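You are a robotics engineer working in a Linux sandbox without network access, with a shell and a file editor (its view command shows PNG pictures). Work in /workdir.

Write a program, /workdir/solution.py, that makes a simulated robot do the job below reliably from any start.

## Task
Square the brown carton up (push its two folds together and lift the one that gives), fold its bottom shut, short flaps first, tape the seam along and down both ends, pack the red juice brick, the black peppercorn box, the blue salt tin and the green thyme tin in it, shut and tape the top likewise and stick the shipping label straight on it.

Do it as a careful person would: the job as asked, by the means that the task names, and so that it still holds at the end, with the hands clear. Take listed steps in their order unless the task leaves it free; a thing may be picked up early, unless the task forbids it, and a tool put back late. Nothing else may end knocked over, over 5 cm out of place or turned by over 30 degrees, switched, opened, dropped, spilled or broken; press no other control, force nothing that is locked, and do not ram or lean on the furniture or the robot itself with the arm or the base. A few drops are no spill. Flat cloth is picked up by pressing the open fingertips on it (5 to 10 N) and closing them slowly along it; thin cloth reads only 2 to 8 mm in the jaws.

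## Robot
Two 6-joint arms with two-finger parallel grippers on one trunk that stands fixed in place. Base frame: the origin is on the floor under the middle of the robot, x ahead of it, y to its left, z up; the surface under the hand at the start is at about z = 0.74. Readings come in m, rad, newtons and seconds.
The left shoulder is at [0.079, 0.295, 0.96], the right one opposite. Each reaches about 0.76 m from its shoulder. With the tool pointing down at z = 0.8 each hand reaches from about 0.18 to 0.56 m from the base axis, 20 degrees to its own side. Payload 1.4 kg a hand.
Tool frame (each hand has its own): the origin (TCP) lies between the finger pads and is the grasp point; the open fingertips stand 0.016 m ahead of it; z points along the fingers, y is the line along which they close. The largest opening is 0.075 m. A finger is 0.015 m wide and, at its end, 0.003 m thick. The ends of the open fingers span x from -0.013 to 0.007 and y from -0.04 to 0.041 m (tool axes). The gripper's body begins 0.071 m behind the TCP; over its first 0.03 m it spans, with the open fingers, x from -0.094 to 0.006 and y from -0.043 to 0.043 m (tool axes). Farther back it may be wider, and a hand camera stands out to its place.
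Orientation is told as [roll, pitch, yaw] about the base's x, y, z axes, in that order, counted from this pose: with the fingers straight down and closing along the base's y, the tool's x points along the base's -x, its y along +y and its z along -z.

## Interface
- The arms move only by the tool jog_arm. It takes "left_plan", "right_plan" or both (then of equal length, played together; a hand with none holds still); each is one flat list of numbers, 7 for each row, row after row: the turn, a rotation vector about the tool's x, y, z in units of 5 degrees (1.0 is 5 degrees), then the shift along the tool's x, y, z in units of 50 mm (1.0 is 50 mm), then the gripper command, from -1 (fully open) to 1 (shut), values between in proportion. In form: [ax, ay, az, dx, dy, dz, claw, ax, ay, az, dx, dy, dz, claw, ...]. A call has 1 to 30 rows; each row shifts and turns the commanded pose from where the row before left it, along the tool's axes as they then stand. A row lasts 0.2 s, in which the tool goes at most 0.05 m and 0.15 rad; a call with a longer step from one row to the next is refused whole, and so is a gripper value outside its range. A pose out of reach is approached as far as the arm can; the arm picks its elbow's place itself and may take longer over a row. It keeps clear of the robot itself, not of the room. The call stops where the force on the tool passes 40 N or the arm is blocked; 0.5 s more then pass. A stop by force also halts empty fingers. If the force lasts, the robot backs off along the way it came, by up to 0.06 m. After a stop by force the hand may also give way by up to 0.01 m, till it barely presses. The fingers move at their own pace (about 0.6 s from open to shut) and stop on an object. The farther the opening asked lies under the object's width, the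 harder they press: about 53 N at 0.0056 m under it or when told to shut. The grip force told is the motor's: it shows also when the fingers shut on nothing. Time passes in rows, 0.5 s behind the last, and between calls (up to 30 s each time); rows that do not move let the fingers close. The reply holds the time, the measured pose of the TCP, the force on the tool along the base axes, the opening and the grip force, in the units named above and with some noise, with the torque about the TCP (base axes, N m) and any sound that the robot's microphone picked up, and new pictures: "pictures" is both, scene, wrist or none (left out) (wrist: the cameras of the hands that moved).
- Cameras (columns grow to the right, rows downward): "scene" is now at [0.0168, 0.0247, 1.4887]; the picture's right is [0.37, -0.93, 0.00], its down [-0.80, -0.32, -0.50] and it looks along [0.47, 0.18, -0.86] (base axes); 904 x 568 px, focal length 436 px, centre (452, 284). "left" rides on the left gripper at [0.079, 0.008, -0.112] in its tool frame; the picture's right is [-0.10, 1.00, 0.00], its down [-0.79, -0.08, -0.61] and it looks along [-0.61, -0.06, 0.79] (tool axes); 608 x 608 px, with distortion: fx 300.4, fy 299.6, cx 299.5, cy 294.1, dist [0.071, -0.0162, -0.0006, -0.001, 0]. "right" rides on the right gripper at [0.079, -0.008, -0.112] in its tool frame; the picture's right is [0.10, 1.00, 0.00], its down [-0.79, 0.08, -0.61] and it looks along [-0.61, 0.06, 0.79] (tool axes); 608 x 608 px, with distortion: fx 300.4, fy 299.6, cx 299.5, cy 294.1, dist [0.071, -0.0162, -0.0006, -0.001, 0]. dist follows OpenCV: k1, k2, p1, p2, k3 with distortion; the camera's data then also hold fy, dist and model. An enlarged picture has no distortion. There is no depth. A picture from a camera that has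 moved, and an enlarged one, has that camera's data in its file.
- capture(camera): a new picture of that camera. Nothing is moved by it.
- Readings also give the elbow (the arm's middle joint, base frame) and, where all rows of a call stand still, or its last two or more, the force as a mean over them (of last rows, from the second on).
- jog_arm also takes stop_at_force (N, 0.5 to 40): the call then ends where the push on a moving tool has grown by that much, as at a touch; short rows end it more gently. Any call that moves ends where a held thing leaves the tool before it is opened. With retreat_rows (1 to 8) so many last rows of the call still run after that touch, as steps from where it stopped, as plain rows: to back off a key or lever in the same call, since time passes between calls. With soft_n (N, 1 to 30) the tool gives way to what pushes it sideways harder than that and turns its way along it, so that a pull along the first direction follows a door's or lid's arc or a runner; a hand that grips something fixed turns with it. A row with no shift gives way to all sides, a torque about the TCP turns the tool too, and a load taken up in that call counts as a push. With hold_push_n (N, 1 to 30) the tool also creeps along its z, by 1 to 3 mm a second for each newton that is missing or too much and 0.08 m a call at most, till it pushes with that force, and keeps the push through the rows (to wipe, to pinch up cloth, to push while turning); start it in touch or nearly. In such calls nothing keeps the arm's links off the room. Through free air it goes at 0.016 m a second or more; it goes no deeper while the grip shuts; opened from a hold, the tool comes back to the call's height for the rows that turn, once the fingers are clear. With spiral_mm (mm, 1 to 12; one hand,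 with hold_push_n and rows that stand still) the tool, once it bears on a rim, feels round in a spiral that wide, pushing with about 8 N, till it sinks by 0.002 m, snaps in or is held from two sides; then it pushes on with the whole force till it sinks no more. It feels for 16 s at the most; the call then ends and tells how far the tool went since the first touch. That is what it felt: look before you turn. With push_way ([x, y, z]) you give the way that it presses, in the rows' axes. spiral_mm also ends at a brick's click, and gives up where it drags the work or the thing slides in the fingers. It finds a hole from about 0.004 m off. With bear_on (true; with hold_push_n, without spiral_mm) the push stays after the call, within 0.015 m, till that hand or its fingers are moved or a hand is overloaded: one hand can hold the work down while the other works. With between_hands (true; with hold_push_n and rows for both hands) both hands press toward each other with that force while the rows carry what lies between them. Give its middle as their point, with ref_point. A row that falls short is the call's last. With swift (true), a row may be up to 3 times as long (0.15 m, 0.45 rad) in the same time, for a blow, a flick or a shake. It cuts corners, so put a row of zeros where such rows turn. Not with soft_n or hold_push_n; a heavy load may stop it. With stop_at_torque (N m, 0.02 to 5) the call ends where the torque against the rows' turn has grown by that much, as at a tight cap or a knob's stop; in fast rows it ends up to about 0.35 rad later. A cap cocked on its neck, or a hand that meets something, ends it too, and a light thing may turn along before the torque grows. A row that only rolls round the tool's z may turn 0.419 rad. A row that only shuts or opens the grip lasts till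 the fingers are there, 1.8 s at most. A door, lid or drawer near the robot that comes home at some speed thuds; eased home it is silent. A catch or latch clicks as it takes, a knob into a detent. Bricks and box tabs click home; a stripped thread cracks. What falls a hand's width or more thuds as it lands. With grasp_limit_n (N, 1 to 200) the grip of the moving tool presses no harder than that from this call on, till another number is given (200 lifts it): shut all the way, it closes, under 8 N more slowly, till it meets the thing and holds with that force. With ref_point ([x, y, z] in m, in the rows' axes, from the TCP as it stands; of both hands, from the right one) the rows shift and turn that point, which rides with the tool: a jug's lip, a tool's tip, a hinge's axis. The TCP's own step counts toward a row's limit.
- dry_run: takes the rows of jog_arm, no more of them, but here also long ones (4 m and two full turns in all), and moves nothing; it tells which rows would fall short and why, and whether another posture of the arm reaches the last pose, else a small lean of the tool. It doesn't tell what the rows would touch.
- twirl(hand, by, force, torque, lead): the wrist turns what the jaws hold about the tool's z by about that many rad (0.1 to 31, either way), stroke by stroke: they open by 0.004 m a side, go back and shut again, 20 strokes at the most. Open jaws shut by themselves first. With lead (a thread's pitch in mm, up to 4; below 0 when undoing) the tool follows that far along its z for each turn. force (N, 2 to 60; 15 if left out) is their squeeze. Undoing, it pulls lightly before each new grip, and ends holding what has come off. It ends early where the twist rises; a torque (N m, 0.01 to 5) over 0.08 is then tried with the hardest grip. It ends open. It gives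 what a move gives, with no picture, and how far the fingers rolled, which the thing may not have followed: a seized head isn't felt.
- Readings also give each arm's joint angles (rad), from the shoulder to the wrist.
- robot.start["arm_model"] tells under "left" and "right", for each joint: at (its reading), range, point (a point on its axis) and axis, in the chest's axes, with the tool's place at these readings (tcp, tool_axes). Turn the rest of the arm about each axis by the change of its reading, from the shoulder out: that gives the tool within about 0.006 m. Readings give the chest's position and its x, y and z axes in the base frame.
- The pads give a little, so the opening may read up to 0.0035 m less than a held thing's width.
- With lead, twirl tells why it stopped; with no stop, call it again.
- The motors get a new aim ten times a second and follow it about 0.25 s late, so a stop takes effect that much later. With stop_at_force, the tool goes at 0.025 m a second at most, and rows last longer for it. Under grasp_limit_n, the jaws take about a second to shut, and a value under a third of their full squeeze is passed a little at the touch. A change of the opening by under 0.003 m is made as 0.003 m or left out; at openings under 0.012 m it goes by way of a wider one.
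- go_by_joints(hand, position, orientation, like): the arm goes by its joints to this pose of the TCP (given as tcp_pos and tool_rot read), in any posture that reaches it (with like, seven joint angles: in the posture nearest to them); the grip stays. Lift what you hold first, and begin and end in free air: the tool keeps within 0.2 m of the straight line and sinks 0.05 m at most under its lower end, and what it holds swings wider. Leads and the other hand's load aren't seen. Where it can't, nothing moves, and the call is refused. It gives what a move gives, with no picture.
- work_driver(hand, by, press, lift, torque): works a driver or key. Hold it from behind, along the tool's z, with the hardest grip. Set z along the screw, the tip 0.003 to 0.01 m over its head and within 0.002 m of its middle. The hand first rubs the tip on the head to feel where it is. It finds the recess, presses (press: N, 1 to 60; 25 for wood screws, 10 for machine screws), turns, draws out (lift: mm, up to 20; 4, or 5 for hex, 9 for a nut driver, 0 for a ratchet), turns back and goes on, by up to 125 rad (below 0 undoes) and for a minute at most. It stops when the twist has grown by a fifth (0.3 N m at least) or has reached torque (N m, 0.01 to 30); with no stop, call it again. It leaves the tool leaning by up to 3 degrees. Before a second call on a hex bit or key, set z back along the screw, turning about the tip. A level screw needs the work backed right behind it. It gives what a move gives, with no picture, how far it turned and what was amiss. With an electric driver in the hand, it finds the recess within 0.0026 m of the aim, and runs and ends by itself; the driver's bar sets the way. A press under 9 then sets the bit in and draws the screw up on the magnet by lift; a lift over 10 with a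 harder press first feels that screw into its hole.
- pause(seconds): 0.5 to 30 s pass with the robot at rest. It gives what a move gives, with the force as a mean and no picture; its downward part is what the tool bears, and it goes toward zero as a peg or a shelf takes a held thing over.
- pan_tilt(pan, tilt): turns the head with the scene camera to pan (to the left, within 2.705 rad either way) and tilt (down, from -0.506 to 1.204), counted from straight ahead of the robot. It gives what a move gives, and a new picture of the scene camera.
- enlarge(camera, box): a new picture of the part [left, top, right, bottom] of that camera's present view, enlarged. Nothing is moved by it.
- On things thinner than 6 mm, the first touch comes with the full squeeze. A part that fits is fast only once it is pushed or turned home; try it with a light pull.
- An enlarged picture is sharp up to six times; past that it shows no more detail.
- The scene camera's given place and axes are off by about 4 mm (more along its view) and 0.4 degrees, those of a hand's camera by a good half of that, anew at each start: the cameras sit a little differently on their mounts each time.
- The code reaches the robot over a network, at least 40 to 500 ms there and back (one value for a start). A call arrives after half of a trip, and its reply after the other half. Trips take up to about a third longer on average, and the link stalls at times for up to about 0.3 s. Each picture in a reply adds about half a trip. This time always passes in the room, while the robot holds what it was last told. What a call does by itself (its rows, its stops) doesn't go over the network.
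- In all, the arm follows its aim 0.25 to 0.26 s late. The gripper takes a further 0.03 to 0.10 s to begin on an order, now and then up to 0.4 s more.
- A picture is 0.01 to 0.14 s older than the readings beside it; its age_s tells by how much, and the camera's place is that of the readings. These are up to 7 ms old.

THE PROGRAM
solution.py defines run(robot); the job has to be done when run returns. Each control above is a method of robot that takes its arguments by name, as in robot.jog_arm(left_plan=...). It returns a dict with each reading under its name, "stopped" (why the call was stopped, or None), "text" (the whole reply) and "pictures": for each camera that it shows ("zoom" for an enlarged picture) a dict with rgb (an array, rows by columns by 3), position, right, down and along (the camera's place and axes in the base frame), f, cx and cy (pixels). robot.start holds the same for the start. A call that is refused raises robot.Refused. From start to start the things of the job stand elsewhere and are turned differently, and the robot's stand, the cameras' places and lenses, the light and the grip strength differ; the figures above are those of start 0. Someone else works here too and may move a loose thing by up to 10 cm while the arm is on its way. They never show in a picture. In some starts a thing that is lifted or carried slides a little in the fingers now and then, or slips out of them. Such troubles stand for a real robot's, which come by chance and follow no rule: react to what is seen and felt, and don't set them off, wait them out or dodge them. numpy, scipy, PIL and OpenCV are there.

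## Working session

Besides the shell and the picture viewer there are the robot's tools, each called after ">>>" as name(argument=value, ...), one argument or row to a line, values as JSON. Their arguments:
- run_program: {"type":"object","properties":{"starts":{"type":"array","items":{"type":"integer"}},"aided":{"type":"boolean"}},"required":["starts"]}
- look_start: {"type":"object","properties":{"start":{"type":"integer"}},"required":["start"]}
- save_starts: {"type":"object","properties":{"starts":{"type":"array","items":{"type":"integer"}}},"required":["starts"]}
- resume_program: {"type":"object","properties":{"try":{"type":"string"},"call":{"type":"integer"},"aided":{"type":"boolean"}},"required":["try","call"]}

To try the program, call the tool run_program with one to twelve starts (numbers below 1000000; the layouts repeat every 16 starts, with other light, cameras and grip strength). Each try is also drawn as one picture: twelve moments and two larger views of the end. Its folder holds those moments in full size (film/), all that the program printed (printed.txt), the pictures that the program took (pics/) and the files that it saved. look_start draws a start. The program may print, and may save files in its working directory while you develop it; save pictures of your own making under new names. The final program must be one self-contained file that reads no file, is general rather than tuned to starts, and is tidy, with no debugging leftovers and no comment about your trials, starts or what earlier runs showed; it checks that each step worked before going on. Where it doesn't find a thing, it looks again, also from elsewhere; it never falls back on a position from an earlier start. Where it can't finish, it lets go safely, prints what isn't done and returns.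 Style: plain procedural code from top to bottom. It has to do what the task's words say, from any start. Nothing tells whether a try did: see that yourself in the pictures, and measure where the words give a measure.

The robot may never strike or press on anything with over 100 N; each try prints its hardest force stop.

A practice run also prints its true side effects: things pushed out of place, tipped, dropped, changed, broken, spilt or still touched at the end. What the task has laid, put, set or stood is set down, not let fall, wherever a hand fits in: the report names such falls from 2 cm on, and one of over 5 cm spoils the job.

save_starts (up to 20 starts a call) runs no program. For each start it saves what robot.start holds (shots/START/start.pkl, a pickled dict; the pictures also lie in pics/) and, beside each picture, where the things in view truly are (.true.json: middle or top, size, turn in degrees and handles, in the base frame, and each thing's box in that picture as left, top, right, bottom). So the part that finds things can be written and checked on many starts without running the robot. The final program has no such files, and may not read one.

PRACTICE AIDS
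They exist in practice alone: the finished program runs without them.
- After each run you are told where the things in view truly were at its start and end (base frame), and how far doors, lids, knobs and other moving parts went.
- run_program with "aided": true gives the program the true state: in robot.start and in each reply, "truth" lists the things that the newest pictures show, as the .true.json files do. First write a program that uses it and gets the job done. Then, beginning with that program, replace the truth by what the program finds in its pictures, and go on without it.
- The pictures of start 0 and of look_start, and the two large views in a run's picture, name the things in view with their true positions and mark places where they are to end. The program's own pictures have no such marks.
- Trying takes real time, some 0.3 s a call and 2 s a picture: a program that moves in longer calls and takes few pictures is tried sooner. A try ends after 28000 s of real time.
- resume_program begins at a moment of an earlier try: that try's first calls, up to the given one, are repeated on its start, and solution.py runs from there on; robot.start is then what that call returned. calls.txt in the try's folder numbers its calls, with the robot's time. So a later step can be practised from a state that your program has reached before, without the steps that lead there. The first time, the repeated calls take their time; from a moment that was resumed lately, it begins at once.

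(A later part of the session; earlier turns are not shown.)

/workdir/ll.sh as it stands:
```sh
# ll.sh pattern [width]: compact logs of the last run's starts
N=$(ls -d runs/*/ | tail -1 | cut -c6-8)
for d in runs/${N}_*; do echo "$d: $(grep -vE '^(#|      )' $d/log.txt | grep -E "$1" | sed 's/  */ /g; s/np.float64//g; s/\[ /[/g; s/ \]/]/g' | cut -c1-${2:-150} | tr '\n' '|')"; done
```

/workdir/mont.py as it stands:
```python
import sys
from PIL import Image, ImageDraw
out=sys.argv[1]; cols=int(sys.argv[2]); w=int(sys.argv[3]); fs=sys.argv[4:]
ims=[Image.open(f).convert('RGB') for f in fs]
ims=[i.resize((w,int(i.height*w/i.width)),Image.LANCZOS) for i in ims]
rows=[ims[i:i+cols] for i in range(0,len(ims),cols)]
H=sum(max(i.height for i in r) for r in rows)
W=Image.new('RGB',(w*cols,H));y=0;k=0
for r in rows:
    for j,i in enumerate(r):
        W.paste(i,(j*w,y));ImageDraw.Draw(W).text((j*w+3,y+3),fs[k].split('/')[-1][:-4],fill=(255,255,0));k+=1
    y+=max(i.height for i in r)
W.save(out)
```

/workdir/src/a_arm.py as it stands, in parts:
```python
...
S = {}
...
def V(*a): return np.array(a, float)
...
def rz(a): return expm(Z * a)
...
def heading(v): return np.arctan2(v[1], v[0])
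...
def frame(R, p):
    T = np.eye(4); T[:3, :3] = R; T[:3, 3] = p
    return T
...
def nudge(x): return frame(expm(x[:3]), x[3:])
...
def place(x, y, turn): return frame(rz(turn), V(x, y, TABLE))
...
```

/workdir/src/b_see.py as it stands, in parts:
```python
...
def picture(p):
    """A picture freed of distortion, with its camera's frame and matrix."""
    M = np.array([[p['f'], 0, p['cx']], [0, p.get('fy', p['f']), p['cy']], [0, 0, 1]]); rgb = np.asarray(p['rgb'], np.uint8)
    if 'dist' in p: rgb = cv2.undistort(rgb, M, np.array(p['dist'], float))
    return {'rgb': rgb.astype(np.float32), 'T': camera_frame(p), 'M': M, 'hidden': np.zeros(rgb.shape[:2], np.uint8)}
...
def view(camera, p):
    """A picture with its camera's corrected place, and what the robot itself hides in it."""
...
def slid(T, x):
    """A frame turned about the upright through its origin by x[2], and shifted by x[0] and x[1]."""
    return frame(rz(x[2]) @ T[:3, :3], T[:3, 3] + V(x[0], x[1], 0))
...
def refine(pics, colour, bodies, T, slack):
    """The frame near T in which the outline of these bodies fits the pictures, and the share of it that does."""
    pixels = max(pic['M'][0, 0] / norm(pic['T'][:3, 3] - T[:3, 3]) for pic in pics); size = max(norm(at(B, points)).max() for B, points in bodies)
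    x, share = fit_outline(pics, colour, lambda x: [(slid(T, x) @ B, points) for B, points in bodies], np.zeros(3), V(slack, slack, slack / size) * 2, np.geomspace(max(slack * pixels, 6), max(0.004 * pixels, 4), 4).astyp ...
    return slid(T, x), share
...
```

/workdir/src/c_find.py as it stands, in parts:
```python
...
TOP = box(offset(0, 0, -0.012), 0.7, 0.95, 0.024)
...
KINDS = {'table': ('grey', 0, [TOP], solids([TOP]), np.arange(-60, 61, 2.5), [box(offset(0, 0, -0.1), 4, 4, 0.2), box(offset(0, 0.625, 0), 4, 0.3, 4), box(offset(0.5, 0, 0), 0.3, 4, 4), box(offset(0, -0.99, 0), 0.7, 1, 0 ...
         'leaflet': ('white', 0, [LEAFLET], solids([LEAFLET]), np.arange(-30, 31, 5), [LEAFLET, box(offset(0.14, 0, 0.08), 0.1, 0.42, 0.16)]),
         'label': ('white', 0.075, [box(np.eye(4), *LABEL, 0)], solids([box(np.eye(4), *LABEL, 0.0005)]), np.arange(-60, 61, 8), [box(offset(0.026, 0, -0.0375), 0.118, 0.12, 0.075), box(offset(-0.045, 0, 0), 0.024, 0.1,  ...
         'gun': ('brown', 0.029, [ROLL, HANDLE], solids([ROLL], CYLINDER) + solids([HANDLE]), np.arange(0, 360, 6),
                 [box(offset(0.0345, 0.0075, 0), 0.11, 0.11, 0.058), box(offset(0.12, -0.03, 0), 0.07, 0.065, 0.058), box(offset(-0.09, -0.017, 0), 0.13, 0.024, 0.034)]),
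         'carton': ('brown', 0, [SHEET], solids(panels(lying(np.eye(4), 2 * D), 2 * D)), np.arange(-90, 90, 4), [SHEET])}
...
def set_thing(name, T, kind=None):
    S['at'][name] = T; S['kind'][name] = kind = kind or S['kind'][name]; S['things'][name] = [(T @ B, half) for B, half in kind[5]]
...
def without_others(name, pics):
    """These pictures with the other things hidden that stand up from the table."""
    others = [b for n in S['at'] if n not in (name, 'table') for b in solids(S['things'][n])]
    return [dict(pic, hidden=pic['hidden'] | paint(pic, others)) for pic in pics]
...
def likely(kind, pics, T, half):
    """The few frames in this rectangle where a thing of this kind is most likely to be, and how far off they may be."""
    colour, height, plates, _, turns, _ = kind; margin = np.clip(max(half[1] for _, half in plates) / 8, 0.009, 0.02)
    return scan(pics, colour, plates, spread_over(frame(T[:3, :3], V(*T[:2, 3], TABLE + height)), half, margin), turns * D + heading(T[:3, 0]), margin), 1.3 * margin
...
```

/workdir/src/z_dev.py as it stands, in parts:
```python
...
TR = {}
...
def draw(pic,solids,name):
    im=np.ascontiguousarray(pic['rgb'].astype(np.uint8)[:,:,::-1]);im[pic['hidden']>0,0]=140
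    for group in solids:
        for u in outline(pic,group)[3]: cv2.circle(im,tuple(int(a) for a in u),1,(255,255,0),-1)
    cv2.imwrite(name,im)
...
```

```bash
cd /workdir && sed -n 1,80p job1_old.py; ls old
```

```text
# ---- the carton
def carton_boxes(): return panels(S['K'], S['skew'], S['flaps'])
def set_carton(K, skew, flaps):
    S.update(K=K, skew=skew, flaps=np.array(flaps, float)); S['things']['carton'] = carton_boxes()
def resting(K, skew, flaps):
    """The carton's frame, moved up or down till its lowest corner is on the table."""
    return shifted(K, (TABLE - min(at(T, CORNERS * half)[:, 2].min() for T, half in panels(K, skew, flaps))) * Z)
def sheet():
    """The frame of the lying carton's front wall: x toward the top flaps, y toward the left fold."""
    K = S['K']; p = at(K, V(np.cos(S['skew']), -np.sin(S['skew']), 0) * WIDTH / 2)
    return frame(rz(heading(K[:3, 2])), V(p[0], p[1], TABLE))
def scene(point, half=None):
    """A picture from the head, turned to the point; with half, enlarged to that many metres round it."""
    pic = look('scene')
    if half is None: return pic
    u = pixel(pic, point); r = half * pic['M'][0, 0] / norm(point - pic['T'][:3, 3]); h, w = pic['hidden'].shape; r = V(r * w / h, r)
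    u = np.clip(u, r, V(w, h) - r)
    return view('scene', call('enlarge', camera='scene', box=[int(a) for a in np.r_[u - r, u + r]])['pictures']['zoom'])
def measure(skew=3 * D, flaps=8 * D, place=0.02, turn=10 * D):
    """Look at the carton where it rests, and fit its place, skew and flaps, each within about that much of what is expected."""
    K, was = S['K'], S['flaps']; pics = [scene(K[:3, 3], 0.2)]
    lying = abs(K[2, 1]) > 0.7
    def state(x):
        a, f = S['skew'] + x[3], was + x[4:].reshape(2, 4); T = frame(rz(x[2]) @ K[:3, :3], K[:3, 3] + V(x[0], x[1], 0))
        if lying: T[2, 3] = TABLE + BOARD + np.sin(a) * WIDTH / 2
        return T, a, f
    spread = np.r_[place, place, turn, skew, np.broadcast_to(flaps, (2, 4)).ravel()]
    fits = [fit_outline(pics, lambda x: panels(*state(x)), V(0, 0, 0, s * skew, *[0] * 8), spread, (48, 32, 16, 8, 5)) for s in (0, -1, 1)]
    x, share = max(fits, key=lambda f: f[1])[:2]
    set_carton(*state(x))
    report('measured %.2f' % share, pics[0])  # dev
    return share
def slide_flat(goal):
    """Drag the flat carton under the open fingertips till its front wall has this frame."""
    C = sheet(); turn = wrap(heading(goal[:3, 0]) - heading(C[:3, 0]))
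    def grip(hand_turn, y, z): return frame(aim_axes(0, 0, hand_turn * D), V(0, y, z))
    mk = lambda c, y: [T @ grip(c, y, z) for T, z in ((C, 0.05), (C, 0.01), (between(C, goal, 0.5), 0.01), (goal, 0.01), (goal, 0.05))]
    up, down, *way, off = mk(*choose('right', mk, range(0, 360, 30), (-0.075, -0.11, -0.14), width=0.07, touch=['table', 'carton'], cost=lambda c, y: -y * 0.01))
    travel('right', up, 0.07); go('right', shifted(down, -0.008 * Z)); push('right', down, -7 * Z)
    push('right', [between(down, way[-1], t) for t in np.linspace(0, 1, 9)[1:]], -7 * Z + 3 * unit(way[-1][:3, 3] - down[:3, 3] + 1e-6))
    push('right', way[-1], -3 * Z); go('right', off)
    set_carton(goal @ inv(C) @ S['K'], S['skew'], S['flaps'])
def notch(C, angle, dip, toward, camera, x=0.0, width=0.025):
    """The pose in which the open fingertips straddle the lying carton's right fold when its walls stand at this angle."""
    dip = max(dip * D, 0.4 * angle); yaw = heading(C[:3, 0]); R = aim_axes(np.pi / 2 - dip, yaw + toward * D, yaw + (toward + camera) * D); a = max(angle, dip)
    fold = V(x, -LENGTH / 2 - WIDTH * np.cos(angle) - BOARD * np.sin(angle), BOARD + WIDTH * np.sin(angle) - BOARD * np.cos(angle))
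    deep = min(width * np.cos(dip) / np.sin(a), (fold[2] + 0.002) / np.sin(dip))
    return frame(R, at(C, fold + deep * V(0, np.cos(a), -np.sin(a))) + np.sign(R[2, 1]) * R[:, 1] * width / 2)
def open_carton():
    """Raise the back flap, pin the front flap under it, and lift the right fold."""
    C = sheet(); A = C[:3, :3]; yaw = heading(A[:, 0]); spot = lambda R, *p: frame(R, at(C, *p))
    mk = lambda l, t: [spot(aim_axes(l * D, yaw + t * D, yaw + (t + 90) * D), *p) for p in ((-0.155, -0.13, 0.04), (-0.155, -0.13, 0), (-0.1, -0.13, 0.06), (-0.06, -0.07, 0.004))]
    RL = mk(*choose('left', mk, (48, 44), (0, -10, -20), width=0, touch=['table'], skip=['arm', 'carton'], cost=lambda l, t: -(l + t / 2) * 1e-4))[0][:3, :3]
    mk = lambda l, t, c: [spot(aim_axes(l * D, yaw + t * D, yaw + (t + c) * D), -0.012, -0.165, z) for z in (0.05, 0.011)]
    up, down = mk(*choose('right', mk, (15, 30), range(60, 121, 30), range(0, 360, 30), width=0, touch=['table', 'carton'], force=-14 * Z - 3 * A[:, 0], other=bear('left', [spot(RL, -0.09, -0.13, 0.065), spot(RL, -0.06, -0.07, 0.01)], 6 * A[:, 0]), cost=lambda l, t, c: l * 1e-4, enough=0.025))
    travel('right', up, 0); go('right', shifted(down, -0.008 * Z)); push('right', down, -12 * Z)
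    travel('left', spot(RL, -0.145, -0.13, 0.04), 0)
    go('left', spot(RL, -0.145, -0.13, -0.004), speed=0.05); loc(C, 'table')
    go('left', spot(RL, -0.135, -0.13, -0.001), spot(RL, -0.118, -0.13, -0.001), speed=0.025); anchor = tip('right')
    play({'left': bear('left', frame(RL, tip('left')), 4 * A[:, 0]), 'right': bear('right', down, -14 * Z - 3 * A[:, 0])}, 0.06); e = at(inv(C), tip('left')) - (tip('right') - anchor) @ A
    loc(C, 'edge')  # dev
    moved = lambda: (tip('right') - anchor) * V(1, 1, 0)
    for a in V(10, 20, 30, 42, 55) * D:
        servo('left', shifted(spot(RL, e[0] + FLAP * (1 - np.cos(a)) + 0.003, -0.13, e[2] + FLAP * np.sin(a) + 0.003), moved()), limit=9)
        loc(C, 'flap')  # dev
    for p in ((-0.098, -0.1, 0.036), (-0.08, -0.07, 0.016), (-0.064, -0.07, 0.003)): servo('left', shifted(spot(RL, *p), moved()), limit=7)
    pin = frame(RL, tip('left')); push('left', pin, -8 * Z); push('left', pin, -16 * Z); C = shifted(C, moved()); go('right', shifted(pose('right'), 0.05 * Z))
    loc(C, 'pinned')  # dev
    low = -np.sign(RL[2, 1]) * Y
    def wedge(w): push('left', shifted(pin, -RL @ low * w / 2), -16 * Z, point=low * w / 2, widths={'left': w})
    for w in (0.02, 0.04, 0.06): wedge(w)
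    loc(C, 'wedged')  # dev
    def mk(d, t, c):
        arc = [notch(C, a * D, d, t, c, -0.02) for a in (10, 20, 30, 40, 50)]
        return [shifted(arc[0], A @ V(0, -0.03, 0.06)), shifted(arc[0], A @ V(0, -0.03, 0.003))] + arc
    up, down, *arc = mk(*choose('right', mk, (42, 48, 54, 60), range(70, 111, 10), (90, -90), width=0.025, touch=['table'], skip=['carton'], cost=lambda d, t, c: (abs(t - 90) + d) * 1e-4, enough=0.015))
    travel('right', up, 0.025); go('right', down, arc[0], speed=0.05)
    loc(C, 'under')  # dev
    for T in arc[1:]:
        push('right', T, A @ V(0, 5, 4))
body.py
kin.py
lib0.py
lib1.py
t1.py
t2.py
t3.py
t4.py
t5.py
t6.py
t7.py
t8.py
t9.py
x1.py
x10.py
x11.py
x12.py
x13.py
x14.py
x15.py
x2.py
x3.py
x4.py
x5.py
x6.py
x7.py
x8.py
x9.py
```

```bash
cd /workdir && sed -n 80,90p job1_old.py | cut -c1-250; echo; cat old/x11.py old/x13.py old/x14.py old/x15.py old/x9.py old/x10.py | cut -c1-260; cat mock.py off.py q.sh m.sh
```

```text
        push('right', T, A @ V(0, 5, 4))
        loc(C, 'lift')  # dev
    wedge(0)
    go('right', arc[-2], arc[-3], shifted(arc[-3], A @ V(0, -0.045, 0)), shifted(arc[-3], A @ V(0, -0.06, 0.05)))
    push('left', pin, 0 * Z); go('left', up_from(pin))
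    flaps = np.zeros((2, 4)); flaps[0, 2] = -30 * D
    set_carton(flat_frame(*at(C, 0.012, 0.005, 0)[:2], yaw, 20 * D), 20 * D, flaps)
def up_from(T): return shifted(T, 0.015 * Z - 0.09 * T[:3, 2] * V(1, 1, 0.6))
def bend_walls(angle, shift):
    """Push the two folds together till the walls stand at this angle; the left fold moves to the right by shift meanwhile."""
    C = sheet(); A = C[:3, :3]; yaw = heading(A[:, 0]); skew = S['skew']

def run(robot):
    st=prepare(robot);K=S['K'];H=seam(K);A=H[:3,:3];grip=S['grip']
    go('left',shifted(pose('left'),0.06*Z));park('left')
    go('right',shifted(pose('right'),0.12*Z));travel('right',frame(rz(88*D),V(0.44,-0.28,0.85))@grip)
    scene(K[:3,3],0.16)
    peek('left',at(H,-END,0,-0.02),A@V(1,0,-0.4))
def run(robot):
    st=prepare(robot);K0=S['K']
    for trial in range(3):
        S['K']=K0;true_K()
        goal,L,R=[p for p,_ in tipping_ways(0.42,0,2*D)]
        def hold(l,r,tag,force=9,speed=0.05):
            F = force * unit((l - r)[:3, 3]); play({'left': bear('left', l, -F), 'right': bear('right', r, F)}, speed)
            T=truth();c=lambda n:np.round(T[n]['centre'],3) if n in T else None
            P(tag,'t',S['last']['t'],c('brown carton'),c('back wall'),c('left bottom flap'),c('right bottom flap'),np.round(tip('left'),3),np.round(tip('right'),3),re.findall('heard.*',S['last']['text']))
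        travel('left', L[0], 0.045); travel('right', R[0], 0.045)
        for hand, W in zip(HANDS, (L, R)): servo(hand, between(W[0], W[1], 0.5))
        hold(L[1],R[1],'in',5);hold(L[2],R[2],'sq',6);hold(L[2],R[2],'sq')
        if trial==0:
            for z in (0.01,0.02,0.03,0.04,0.05,0.06,0.03,0.0): hold(shifted(L[2],z*Z),shifted(R[2],z*Z),'up %.2f'%z)
        elif trial==1:
            hold(L[3],R[3],'3')
            for t in (0.2,0.4,0.6,0.8,1): hold(between(L[3],L[4],t),between(R[3],R[4],t),'rot %.1f'%t)
        else:
            hold(L[3],R[3],'3')
            for t in (0.2,0.4,0.6,0.8,1): hold(frame(between(L[3],L[4],t)[:3,:3],L[3][:3,3]),frame(between(R[3],R[4],t)[:3,:3],R[3][:3,3]),'pure rot %.1f'%t)
        hold(L[2],R[2],'off',0)
        play({h:bear(h,shifted(W[2],s*0.04*Y)) for h,W,s in (('left',L,1),('right',R,-1))})
def run(robot):
    st=prepare(robot);K0=S['K']
    for trial,(wl,wr,slant,width,sense,top) in enumerate([(140,150,25,0.045,1,24),(160,170,25,0.045,1,0),(140,150,25,0.045,-1,24),(140,150,17,0.045,1,30),(140,150,22,0.0,1,30)]):
        S['K']=K0;true_K();K=S['K'];ahead=np.sign(K[0,0]);sd=np.sign(K[1,1])
        Q=frame(rz(2*D-heading(ahead*K[:3,0]))@K[:3,:3],V(0.42,0,K[2,3]))
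        C={'left':clasp(sd,slant,wl),'right':clasp(-sd,slant,wr)}
        def G(a,lift): return shifted(resting(Q@frame(ry(-ahead*a*D),0*Z),S['skew'],S['flaps']),lift*Z)
        def hold(T,tag,force=9,speed=0.05):
            l,r=T@C['left'],T@C['right']
            F = force * unit((l - r)[:3, 3]); play({'left': bear('left', l, -F), 'right': bear('right', r, F)}, speed);tell(tag)
        def tell(tag):
            T=truth();c=lambda n:np.round(T[n]['centre'],3) if n in T else None;r=S['last']
            a,b=c('left bottom flap'),c('right bottom flap')
            P('>',tag,r['t'],c('brown carton'),c('back wall'),'tilt',None if a is None or b is None else round(np.arcsin(unit(a-b)[2])/D),'ft',r['left_ft_force'],r['right_ft_force'],r['left_opening'],r['left_finger_force'],r['right_opening'],r['right_finger_fo
        P('> trial',trial,wl,wr,slant,width,sense)
        for h,s in (('left',sd),('right',-sd)):
            T=frame((Q@C[h])[:3,:3],at(K,C[h][:3,3]+s*0.035*Y));travel(h,T,width);servo(h,frame(T[:3,:3],at(K,C[h][:3,3]+s*0.017*Y)))
        l,r=[frame((Q@C[h])[:3,:3],at(K,C[h][:3,3])) for h in HANDS];F=5*unit((l-r)[:3,3]);play({'left': bear('left', l, -F), 'right': bear('right', r, F)}, 0.03)
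        hold(Q,'sq',6);hold(Q,'sq');hold(G(0,0.02),'lift')
        a=0
        for a in range(6,top+1,3): hold(G(sense*a,0.02),'rot %d'%a)
        if trial==0:
            call('pause',seconds=8);tell('paused');hold(G(a,0.005),'down');hold(G(a,0.04),'up')
        if trial==1: hold(G(0,0.05),'up')
        hold(G(sense*a/2,0.01),'back');hold(Q,'back');hold(Q,'off',0)
        play({h:bear(h,shifted(Q@C[h],s*0.04*Y)) for h,s in (('left',1),('right',-1))})
def run(robot):
    st=prepare(robot)
    if st=='upright':
        bend_near_flap(-1);park('left');park('right');measure(1*D,V(3,25,3,3)*D);mark('spread');st='spread'
    if st=='spread':
        for n in SLOTS: pack(n)
        park('left');measure(1*D,5*D);mark('packed')
def run(robot):
    st=prepare(robot);K0=S['K'];f0=S['flaps'].copy()
    for x,y in ((0.38,0),(0.43,0),(0.43,0.04),(0.43,-0.04)):
      for psi in (150,157,163):
        G=min((standing(x,y,a*D,0) for a in (psi,psi+180)),key=lambda G:norm(logm(G[:3,:3].T@K0[:3,:3])))
        S['top']=box(place(0.5,0.06,0),0.7,0.95,0)
        print(psi,x,y,[(round(w[0],2),w[1],w[2],np.round(ik(w[1],w[3][0])[0],1)) for w in carry_ways(G,0) if w[0]>-1])
def float_to(H,p,tilt,hold,F=0*Z,n=5,tol=V(0.004,0.006,0.003)):
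    for i in range(n):
        press_roller(H,p,tilt,F,hold);e=p-roller(H)
        if (np.abs(e)<tol).all(): break
        J=H[:3,:3].T@jacobian('right',joints('right'),at(inv(S['grip']),ROLLER))[:3];F=F+0.8*np.linalg.solve(J/STIFF@J.T,e)
    return F
def run(robot):
    st=prepare(robot);K=S['K'];H=seam(K);A=H[:3,:3];grip=S['grip']
    if st=='held':
        hold=S['hold'],16;p=V(-END-0.012,0,-0.045)
        travel('right',H@gun_pose(p-0.03*X,3),speed=0.15);servo('right',H@gun_pose(p-0.012*X,3));gun('near')
        press_roller(H,p,3,6*X,hold)
        roll(H,X,0.008*Z,lambda p:3,hold,lambda p,s:p[2]>-0.017,6);S['wall']=w=roller(H)[0];mark('wall');st='wall'
    if st=='wall':
        hold=S['hold'],16;w=S['wall']
        press_roller(H,roller(H),3,0.5*X+2*Z,hold)
        F=float_to(H,V(w,0,0.016),3,hold,1.2*Z,tol=V(0.01,0.01,0.003))
        F=float_to(H,V(w+0.016,0,0.013),3,hold,F+0.7*X)
        press_roller(H,V(w+0.016,0,0.008),3,-6*Z+0.3*X,hold);assert roller(H)[2]>0
        roll(H,-Z,0.012*X,lambda p:3,hold,lambda p,s:p[0]>-0.05,6)
        gun('half');mark('half');st='half'
    if st=='half':
        press_roller(H,roller(H),3,-8*Z,(S['hold'],10));w=S['wall']+2*END+0.024
        go('left',S['hold'],shifted(S['hold'],A@V(0.02,0,0.06)));loc(H,'left off')
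        (up,T),rating=side_hold(K,H);travel('left',up,0.07);scene(K[:3,3],0.2);go('left',T);push('left',T,-14*Z);hold=T,14;loc(H,'side')
        tilt=lambda p:np.interp(p[0],(-0.04,END-0.02),(3,50))
        roll(H,-Z,0.012*X,tilt,hold,lambda p,s:p[0]>w-0.035,6);S['hold']=T;mark('edge');st='edge'
    if st=='edge':
        hold=S['hold'],14;w=S['wall']+2*END+0.024;z=roller(H)[2]
        F=float_to(H,V(w-0.002,0,z-0.002),55,hold,0.5*X);F=float_to(H,V(w-0.002,0,z-0.024),55,hold,-1*Z)
        press_roller(H,V(w-0.005,0,z-0.024),55,-6*X,hold)
        roll(H,-X,-0.008*Z,lambda p:55,hold,lambda p,s:p[2]<-0.05,6);gun('end');mark('end');st='end'
    if st=='end':
        hold=S['hold'],14;p=roller(H)
        for t in (48,42,36,30):
            press_roller(H,p,t,-4*X,hold);gun(t)
        for d in (0.01,0.04): press_roller(H,p+d*X,30,0*X,hold)
        mark('cut')
        go('left',shifted(pose('left'),0.06*Z));park('left');go('right',shifted(pose('right'),0.12*Z));put(frame(rz(88*D),V(0.44,-0.28,0.769)));park('right')
        scene(K[:3,3],0.16);peek('right',at(H,-END,0,-0.02),A@V(1,0,-0.3),0.25)
import sys,pickle,json,numpy as np,os,copy
src=open('solution.py').read();G={'__name__':'sol'};exec(src,G)
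from scipy.spatial.transform import Rotation as Rot
s=int(sys.argv[1])
class Mock:
    class Refused(Exception): pass
    def __init__(self):
        self.start=pickle.load(open(f'shots/{s}/start.pkl','rb'));T={}
        f=f'runs/007_start{s}/truth.pkl'
        if os.path.exists(f):
            for l in pickle.load(open(f,'rb')):
                for t in (l if isinstance(l,list) else l['truth']): T[t['name']]=t
        for c in ['scene','left','right']:
            for t in json.load(open(f'shots/{s}/pics/000_{c}.true.json'))['things']: T[t['name']]=t
        l=T['shipping label'];a=np.radians(l['yaw']+90);T.setdefault('red tape gun',dict(name='red tape gun',centre=list(G['rz'](a)@[-0.096,-0.581,-0.046]+l['centre']),yaw=l['yaw']+100,tilt=0,size=[.3,.12,.058]))
        self.start['truth']=list(T.values());self.start['stopped']=None;self.start['text']=''
        for p in self.start['pictures'].values():
            for k in ('position','right','down','along'): p[k]=np.array(p[k])
        self.r=dict(self.start);self.worst=1
    def jog_arm(self,**kw):
        r=dict(self.r)
        for h in ('left','right'):
            if h+'_plan' in kw:
                rows=np.reshape(kw[h+'_plan'],(-1,7));p=np.array(r[h+'_tcp_pos']);R=Rot.from_euler('xyz',r[h+'_tool_rot']).as_matrix()@G['DOWN']
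                assert np.linalg.norm(rows[:,:3],axis=1).max()*5*np.pi/180<=0.15 and np.linalg.norm(rows[:,3:6],axis=1).max()<=1,rows
                for w in rows: p=p+R@w[3:6]*0.05;R=R@G['expm'](w[:3]*5*np.pi/180)
                r[h+'_tcp_pos']=p;r[h+'_tool_rot']=Rot.from_matrix(R@G['DOWN']).as_euler('xyz');r[h+'_opening']=(1-rows[-1,6])*0.0375
        r['t']+=0.2*len(rows)+0.7;self.r=r;return r
    def __getattr__(self,n):
        def f(**kw):
            r=dict(self.r);r['pictures']=dict(self.start['pictures'],zoom=self.start['pictures']['scene']);return r
        return f
G['fit_outline']=lambda pics,shape,x,*a,**k:(x,1,None,None)
G['felt']=lambda *a,**k:np.zeros(3);G['joints']=lambda h:G['S']['aim'][h] if 'aim' in G['S'] else G['ideal_joints'](h,G['reading'](h))[0]
if os.environ.get('NOFAIL','1')=='1':
    import re as _re;exec(_re.sub(r'(?m)^( +)if (?!r\[).*: raise Failed.*$',r'\1pass',src),G);G['fit_outline']=lambda pics,shape,x,*a,**k:(x,1,None,None);G['felt']=lambda *a,**k:np.zeros(3);G['joints']=lambda h:G['S']['aim'][h] if 'aim' in G['S'] else G['ideal_joints'](h,G['reading'](h))[0]
if os.environ.get('PATCH'): exec(os.environ['PATCH'],G)
G['run'](Mock())
# offline helper: from off import *; load('056','gun')
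import glob,sys
for f in ('lib2.py','see1.py','gun0.py','job1.py','tape1.py','pack1.py','label1.py','dev.py'): exec(open(f).read(),globals())
def P(*a): print(*a)
def load(run,name):
    s,t=pickle.loads(pickle.load(open(glob.glob('runs/'+run+'*')[0]+'/marks.pkl','rb'))[name]);S.update(load={h:None for h in HANDS});S.update(s);TR.update(t)
def joints(h): return S['aim'][h]
grep -vE '^(#|      )' $(ls -d runs/*/ | tail -1)log.txt | sed 's/  */ /g; s/np.float64//g; s/bbf:90 //; s/fbf:90 //; s/lbf:90 //; s/rbf:90//' | cut -c1-${1:-190}
# m.sh cols width pattern [tail n]: montage of last run's pictures
R=$(ls -d runs/* | tail -1); F=$(ls $R/pics/*.png | grep -v '/000_' | grep -E "$3" | tail -${4:-12}); [ -n "$F" ] && python mont.py v/a.png $1 $2 $F
```

View /workdir/start0/pics/000_scene.png

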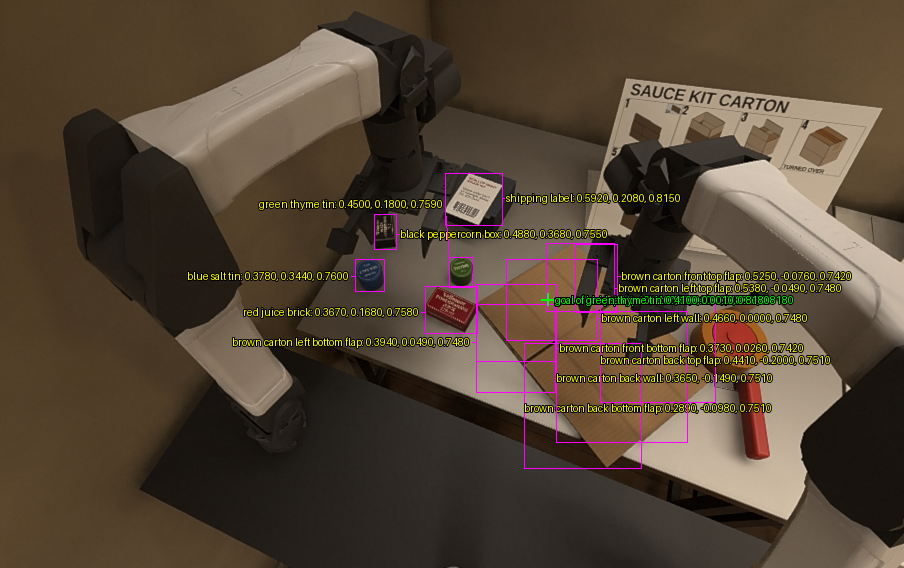

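```bash
cd /workdir && ls runs | tail -8; sh ll.sh 'gun|FAILED' 120; ls runs/082_start13/pics | tail -40 | tr '\n' ' '
```

```text
081_start7
081_start8
082_start10
082_start11
082_start13
082_start15
082_start2
082_start9
runs/082_start10:  hunt gun 0.96| at gun [0.405 -0.38 0.769] 11 err [1 1 0] 0.9|
runs/082_start11:  hunt gun 0.92| at gun [0.455 -0.328 0.769] 11 err [1 3 0] 0.9|
runs/082_start13:  hunt gun 0.56| hunt gun 0.45| hunt gun 0.18| hunt gun 0.56| hunt gun 0.43| hunt gun 0.17| hunt gun 0.67| hunt gun 0.11| hunt gun 0.12| hunt gun 0.58| hunt gun 0.51|FAILED the gun is not to be seen|
runs/082_start15:  hunt gun 0.57| hunt gun 0.59| hunt gun 0.4| hunt gun 0.91| at gun [0.481 -0.284 0.769] 12 err [0 2 0] 0.5|
runs/082_start2: FAILED the carton cannot be made out|
runs/082_start9:  hunt gun 0.14| hunt gun 0.23| hunt gun 0.21| hunt gun 0.15| hunt gun 0.23| hunt gun 0.22| hunt gun 0.52| hunt gun 0.14| hunt gun 0.29| hunt gun 0| hunt gun 0.44|FAILED the gun is not to be seen|
086_right.json 086_right.png 088_right.json 088_right.png 090_right.json 090_right.png 093_zoom.json 093_zoom.png 094_scene.json 094_scene.png 095_zoom.json 095_zoom.png 096_zoom.json 096_zoom.png 097_zoom.json 097_zoom.png 099_scene.json 099_scene.png 100_scene.json 100_scene.png 101_scene.json 101_scene.png 102_zoom.json 102_zoom.png 104_zoom.json 104_zoom.png 105_zoom.json 105_zoom.png 107_right.json 107_right.png 111_left.json 111_left.png 115_right.json 115_right.png 119_right.json 119_right.png 123_left.json 123_left.png 126_scene.json 126_scene.png 
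```

```bash
cd /workdir && R=runs/082_start13/pics; python mont.py v/a.png 3 450 $R/094_scene.png $R/095_zoom.png $R/100_scene.png $R/102_zoom.png $R/107_right.png $R/119_right.png; R=runs/082_start9/pics; ls $R | grep png | tail -14 | tr '\n' ' '; python mont.py v/b.png 3 450 $(ls $R/*_scene.png | tail -4 | head -3) $(ls $R/*_right.png | tail -3)
```

```text
096_zoom.png 097_zoom.png 099_scene.png 100_scene.png 101_scene.png 102_zoom.png 104_zoom.png 105_zoom.png 107_right.png 111_left.png 116_right.png 120_right.png 124_left.png 126_scene.png 
```

View /workdir/v/a.png

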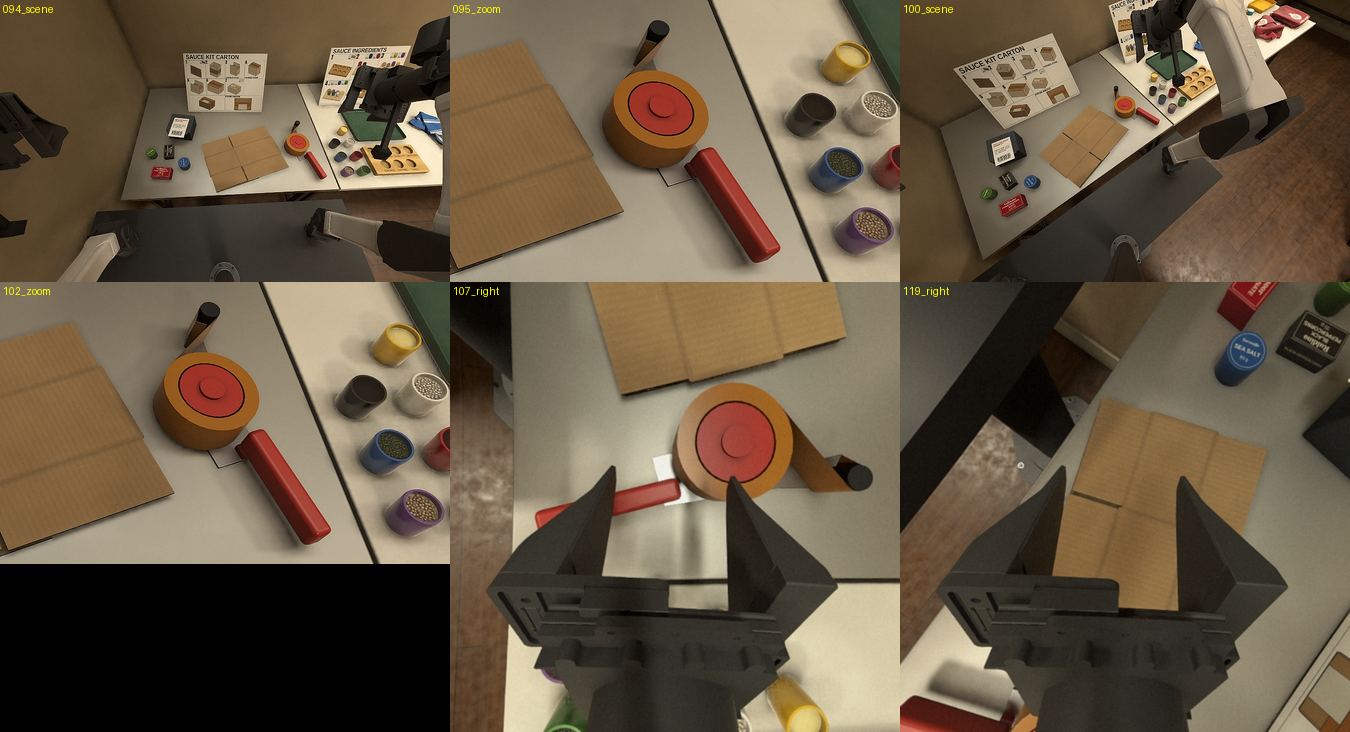

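View /workdir/v/b.png

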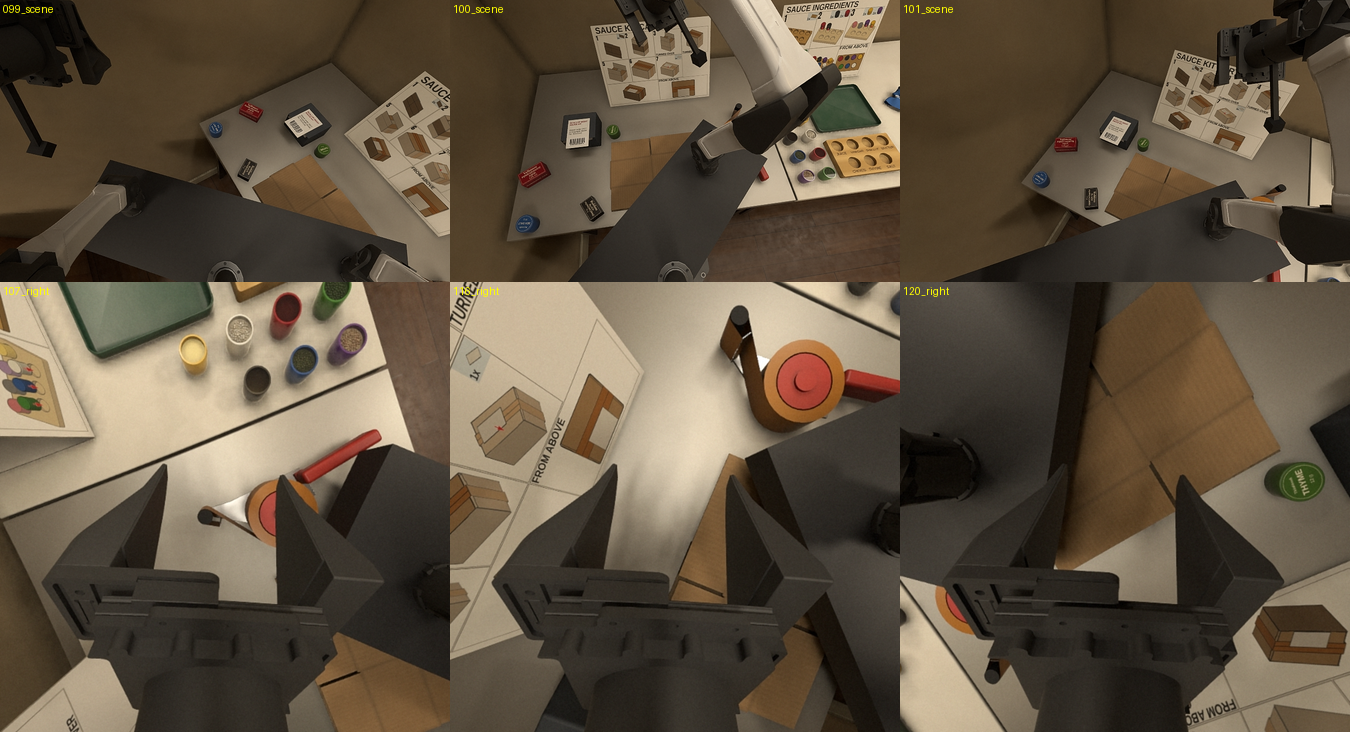

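```bash
cd /workdir && cat t6.py; cat runs/082_start13/pics/095_zoom.json; grep -E 'at |head' runs/082_start13/log.txt | cut -c1-150
```

```text
import json,glob,time,sys,pickle,re
for f in sorted(glob.glob('src/[a-c]*.py'))+['src/z_dev.py']: exec(open(f).read())
for i in map(int,sys.argv[1:]):
    _,tr,s=pickle.load(open(glob.glob(f'runs/0[78][90]_start{i}/survey.pkl')[0],'rb'));TR.clear();TR.update(tr);S.update(s);set_thing('carton',S['at']['carton'],KINDS['carton'])
    set_thing('label',frame(rz((TR['shipping label']['yaw']+90)*D),TR['shipping label']['centre']),KINDS['label'])
    out=[];done=set()
    for f in sorted(glob.glob(f'runs/081_start{i}/pics/*zoom.png'))[4:]:
        p=json.load(open(f[:-4]+'.json'));p={k:(np.array(v) if isinstance(v,list) else v) for k,v in p.items()};p['rgb']=cv2.imread(f)[:,:,::-1].copy();p=picture(p);p['T']=p['T']@nudge(S['head'])
        for n in ITEMS:
            T=true_frame(n);u=pixel(p,T[:3,3])
            if n not in done and (abs(u-(452,284))<(330,170)).all():
                done.add(n);t=time.time();G,sh,k=find(n,[p],place(*T[:2,3]+0.01,0),V(.036,.036))
                out.append('%s %.2f [%d %d %d %.0f]'%(n[:3],sh,*(G[:3,3]-T[:3,3])*1e3,0 if 'tin' in n else wrap(2*(heading(G[:3,0])-heading(T[:3,0])))/2/D))
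    print(i,*out,'%.1fs'%(time.time()-t))
{"position": [0.0243, -0.0034, 1.4918], "right": [-0.0486, -0.9988, 0.0], "down": [-0.8405, 0.0409, -0.5403], "along": [0.5397, -0.0263, -0.8415], "f": 1433.9, "cx": -179.8, "cy": 209.9, "age_s": 0.02}  at carton  [ 0.394 -0.037  0.74 ] 16 err [ 1  3 -2] -0.6
head 0.98 [-0.14  0.   -0.  ] [ 2.4 -1.2 -3. ]
  at table  [ 0.586 -0.044  0.74 ] 0
  at leaflet  [ 0.704 -0.038  0.74 ] -3
  at label  [0.549 0.195 0.815] -10 err [-1  0  0] -0.1
  at carton 0.99 [ 0.392 -0.04   0.74 ] 17 err [-1  0 -2] -0.4
  at carton 0.99 [ 0.392 -0.04   0.74 ] 17 err [-1  0 -2] -0.4
  at carton 0.99 [ 0.392 -0.04   0.74 ] 17 err [-1  0 -2] -0.4
  at carton 0.99 [ 0.392 -0.04   0.74 ] 17 err [-1  0 -2] -0.4
```

```bash
cd /workdir && cat > o.py <<'E'
# offline helper: from o import *; load('082_start10','surveyed'); p=pic(file)
import json,glob,time,sys,pickle,re
for f in sorted(glob.glob('src/*.py')): exec(compile(open(f).read(),f,'exec'),globals())
def P(*a): print(*a)
def load(run,name):
    s,t=pickle.loads(pickle.load(open(glob.glob('runs/'+run+'*')[0]+'/marks.pkl','rb'))[name]);S.update(s);TR.clear();TR.update(t)
def joints(h): return S['aim'][h]
def pic(f):
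    p=json.load(open(f[:-4]+'.json'));p={k:(np.array(v) if isinstance(v,list) else v) for k,v in p.items()};p['rgb']=cv2.imread(f)[:,:,::-1].copy();p=picture(p)
    if 'zoom' in f or 'scene' in f: p['T']=p['T']@nudge(S.get('head',np.zeros(6)))
    return p
E
cat > t1.py <<'E'
from o import *
S.update(at={},things={},kind={})
p=pic('runs/082_start13/pics/095_zoom.png');q=pic('runs/082_start13/pics/094_scene.png')
for G in likely(KINDS['gun'],[q],place(0.586,-0.044,0),TOP[1])[0]: print(G[:3,3],heading(G[:3,0])/D)
for G in likely(KINDS['gun'],[p],place(0.417,-0.395,0),V(.08,.08))[0]: print(G[:3,3],heading(G[:3,0])/D,refine([p],'brown',KINDS['gun'][3],G,0.012)[1])
G=frame(rz(15*D),V(0.417,-0.395,0.769));G,s=refine([p],'brown',KINDS['gun'][3],G,0.012);print(s,G[:3,3])
draw(p,[[(G@B,x) for B,x in KINDS['gun'][3]]],'v/a.png')
E
python t1.py
```

```text
[ 0.425 -0.393  0.769] 12.0
[ 0.362 -0.384  0.769] -174.0
[ 0.254 -0.474  0.769] -162.00000000000003
[ 0.427 -0.403  0.769] 6.0 0.9560255481350807
[ 0.355 -0.385  0.769] -167.99999999999997 0.0813971404532268
[ 0.373 -0.448  0.769] -167.99999999999997 0.08055701910280715
0.9528454196068549 [ 0.4195 -0.3893  0.769 ]
```

```bash
cd /workdir && grep -E '^#(89|9[0-9])' runs/082_start13/log.txt | cut -c1-150; cat > t1.py <<'E'
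from o import *
load('082_start10','surveyed')
S['at']={};S['things']={k:S['things'][k] for k in ('plate','mast')}
set_thing('table',place(0.586,-0.044,0),KINDS['table']);set_thing('leaflet',place(0.704,-0.038,-3*D),KINDS['leaflet']);set_thing('carton',place(0.392,-0.04,17*D),KINDS['carton'])
f='runs/082_start13/pics/095_zoom.png'
p=json.load(open(f[:-4]+'.json'));p={k:(np.array(v) if isinstance(v,list) else v) for k,v in p.items()};p['rgb']=cv2.imread(f)[:,:,::-1].copy()
import o;o.opening=lambda h:0.075
print(S['aim']);p=view('scene',p);p=without_others('gun',[p])[0]
G=frame(rz(15*D),V(0.417,-0.395,0.769));G,s=refine([p],'brown',KINDS['gun'][3],G,0.012);print(s,G[:3,3])
draw(p,[[(G@B,x) for B,x in KINDS['gun'][3]]],'v/a.png')
E
python t1.py
```

```text
#91 t=144.9 r p=[ 0.3876 -0.4142  0.8455] F=[ 0.8  1.2 -0.5] o=0.0750
#93 t=148.7 r p=[ 0.3189 -0.3714  1.1354] F=[-0.3 -0.4  0.2] o=0.0750
#94 t=155.3 l p=[0.2245 0.3028 0.9536] F=[-0.1  1.2 -1.4] o=0.0750
#96 t=158.7 l p=[0.3295 0.3014 1.1438] F=[-0.8 -0.3  1.8] o=0.0750
#97 t=165.4 r p=[ 0.5569 -0.2795  0.9551] F=[ 0.1  1.2 -0. ] o=0.0750
#99 t=169.0 r p=[ 0.3214 -0.37    1.1382] F=[-0.3 -0.7 -0.4] o=0.0750
{'left': array([ 0.  , -0.35,  1.5 ,  1.25,  0.  ,  0.  ]), 'right': array([-0.3 , -0.35,  1.5 ,  1.25,  0.  ,  0.  ])}
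0.9627092801607572 [ 0.4231 -0.3863  0.769 ]
```

View /workdir/v/a.png

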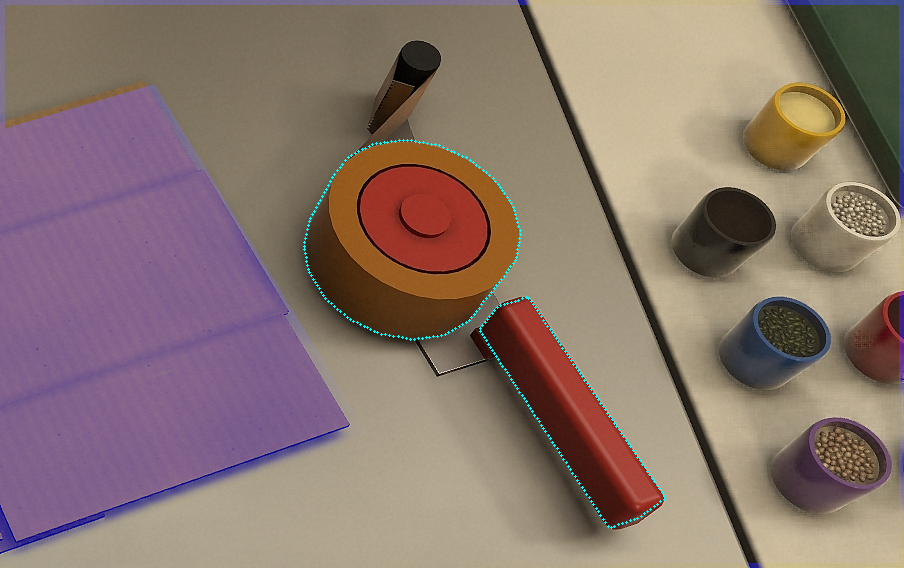

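```bash
cd /workdir && cat >> t1.py <<'E'
rng=np.random.default_rng(0)
for k in range(8):
    T=slid(G,rng.normal(size=3)*V(.008,.008,.07));F,sl=likely(KINDS['gun'],[p],T,V(.036,.036));g=F[0]
    print(np.round(g[:2,3]-G[:2,3],3),round((heading(g[:3,0])-heading(G[:3,0]))/D),[round(refine([p],'brown',KINDS['gun'][3],g,s)[1],2) for s in (sl,1.5*sl,2*sl,3*sl)], round(refine([p],'brown',KINDS['gun'][3],refine([p],'brown',KINDS['gun'][3],g,sl)[0],sl)[1],2))
E
python t1.py
```

```text
{'left': array([ 0.  , -0.35,  1.5 ,  1.25,  0.  ,  0.  ]), 'right': array([-0.3 , -0.35,  1.5 ,  1.25,  0.  ,  0.  ])}
0.9627092801607572 [ 0.4231 -0.3863  0.769 ]
[ 0.004 -0.01 ] 3 [np.float64(0.58), np.float64(0.96), np.float64(0.96), np.float64(0.96)] 0.57
[ 0.001 -0.004] -5 [np.float64(0.96), np.float64(0.96), np.float64(0.96), np.float64(0.96)] 0.96
[ 0.006 -0.012] -9 [np.float64(0.96), np.float64(0.96), np.float64(0.96), np.float64(0.96)] 0.96
[ 0.01  -0.009] 0 [np.float64(0.96), np.float64(0.96), np.float64(0.96), np.float64(0.96)] 0.96
[ 0.001 -0.007] -5 [np.float64(0.96), np.float64(0.96), np.float64(0.96), np.float64(0.96)] 0.96
[ 0.003 -0.002] -7 [np.float64(0.63), np.float64(0.96), np.float64(0.96), np.float64(0.96)] 0.63
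[ 0.008 -0.009] -1 [np.float64(0.96), np.float64(0.96), np.float64(0.96), np.float64(0.96)] 0.96
[ 0.002 -0.008] 1 [np.float64(0.96), np.float64(0.96), np.float64(0.96), np.float64(0.96)] 0.96
```

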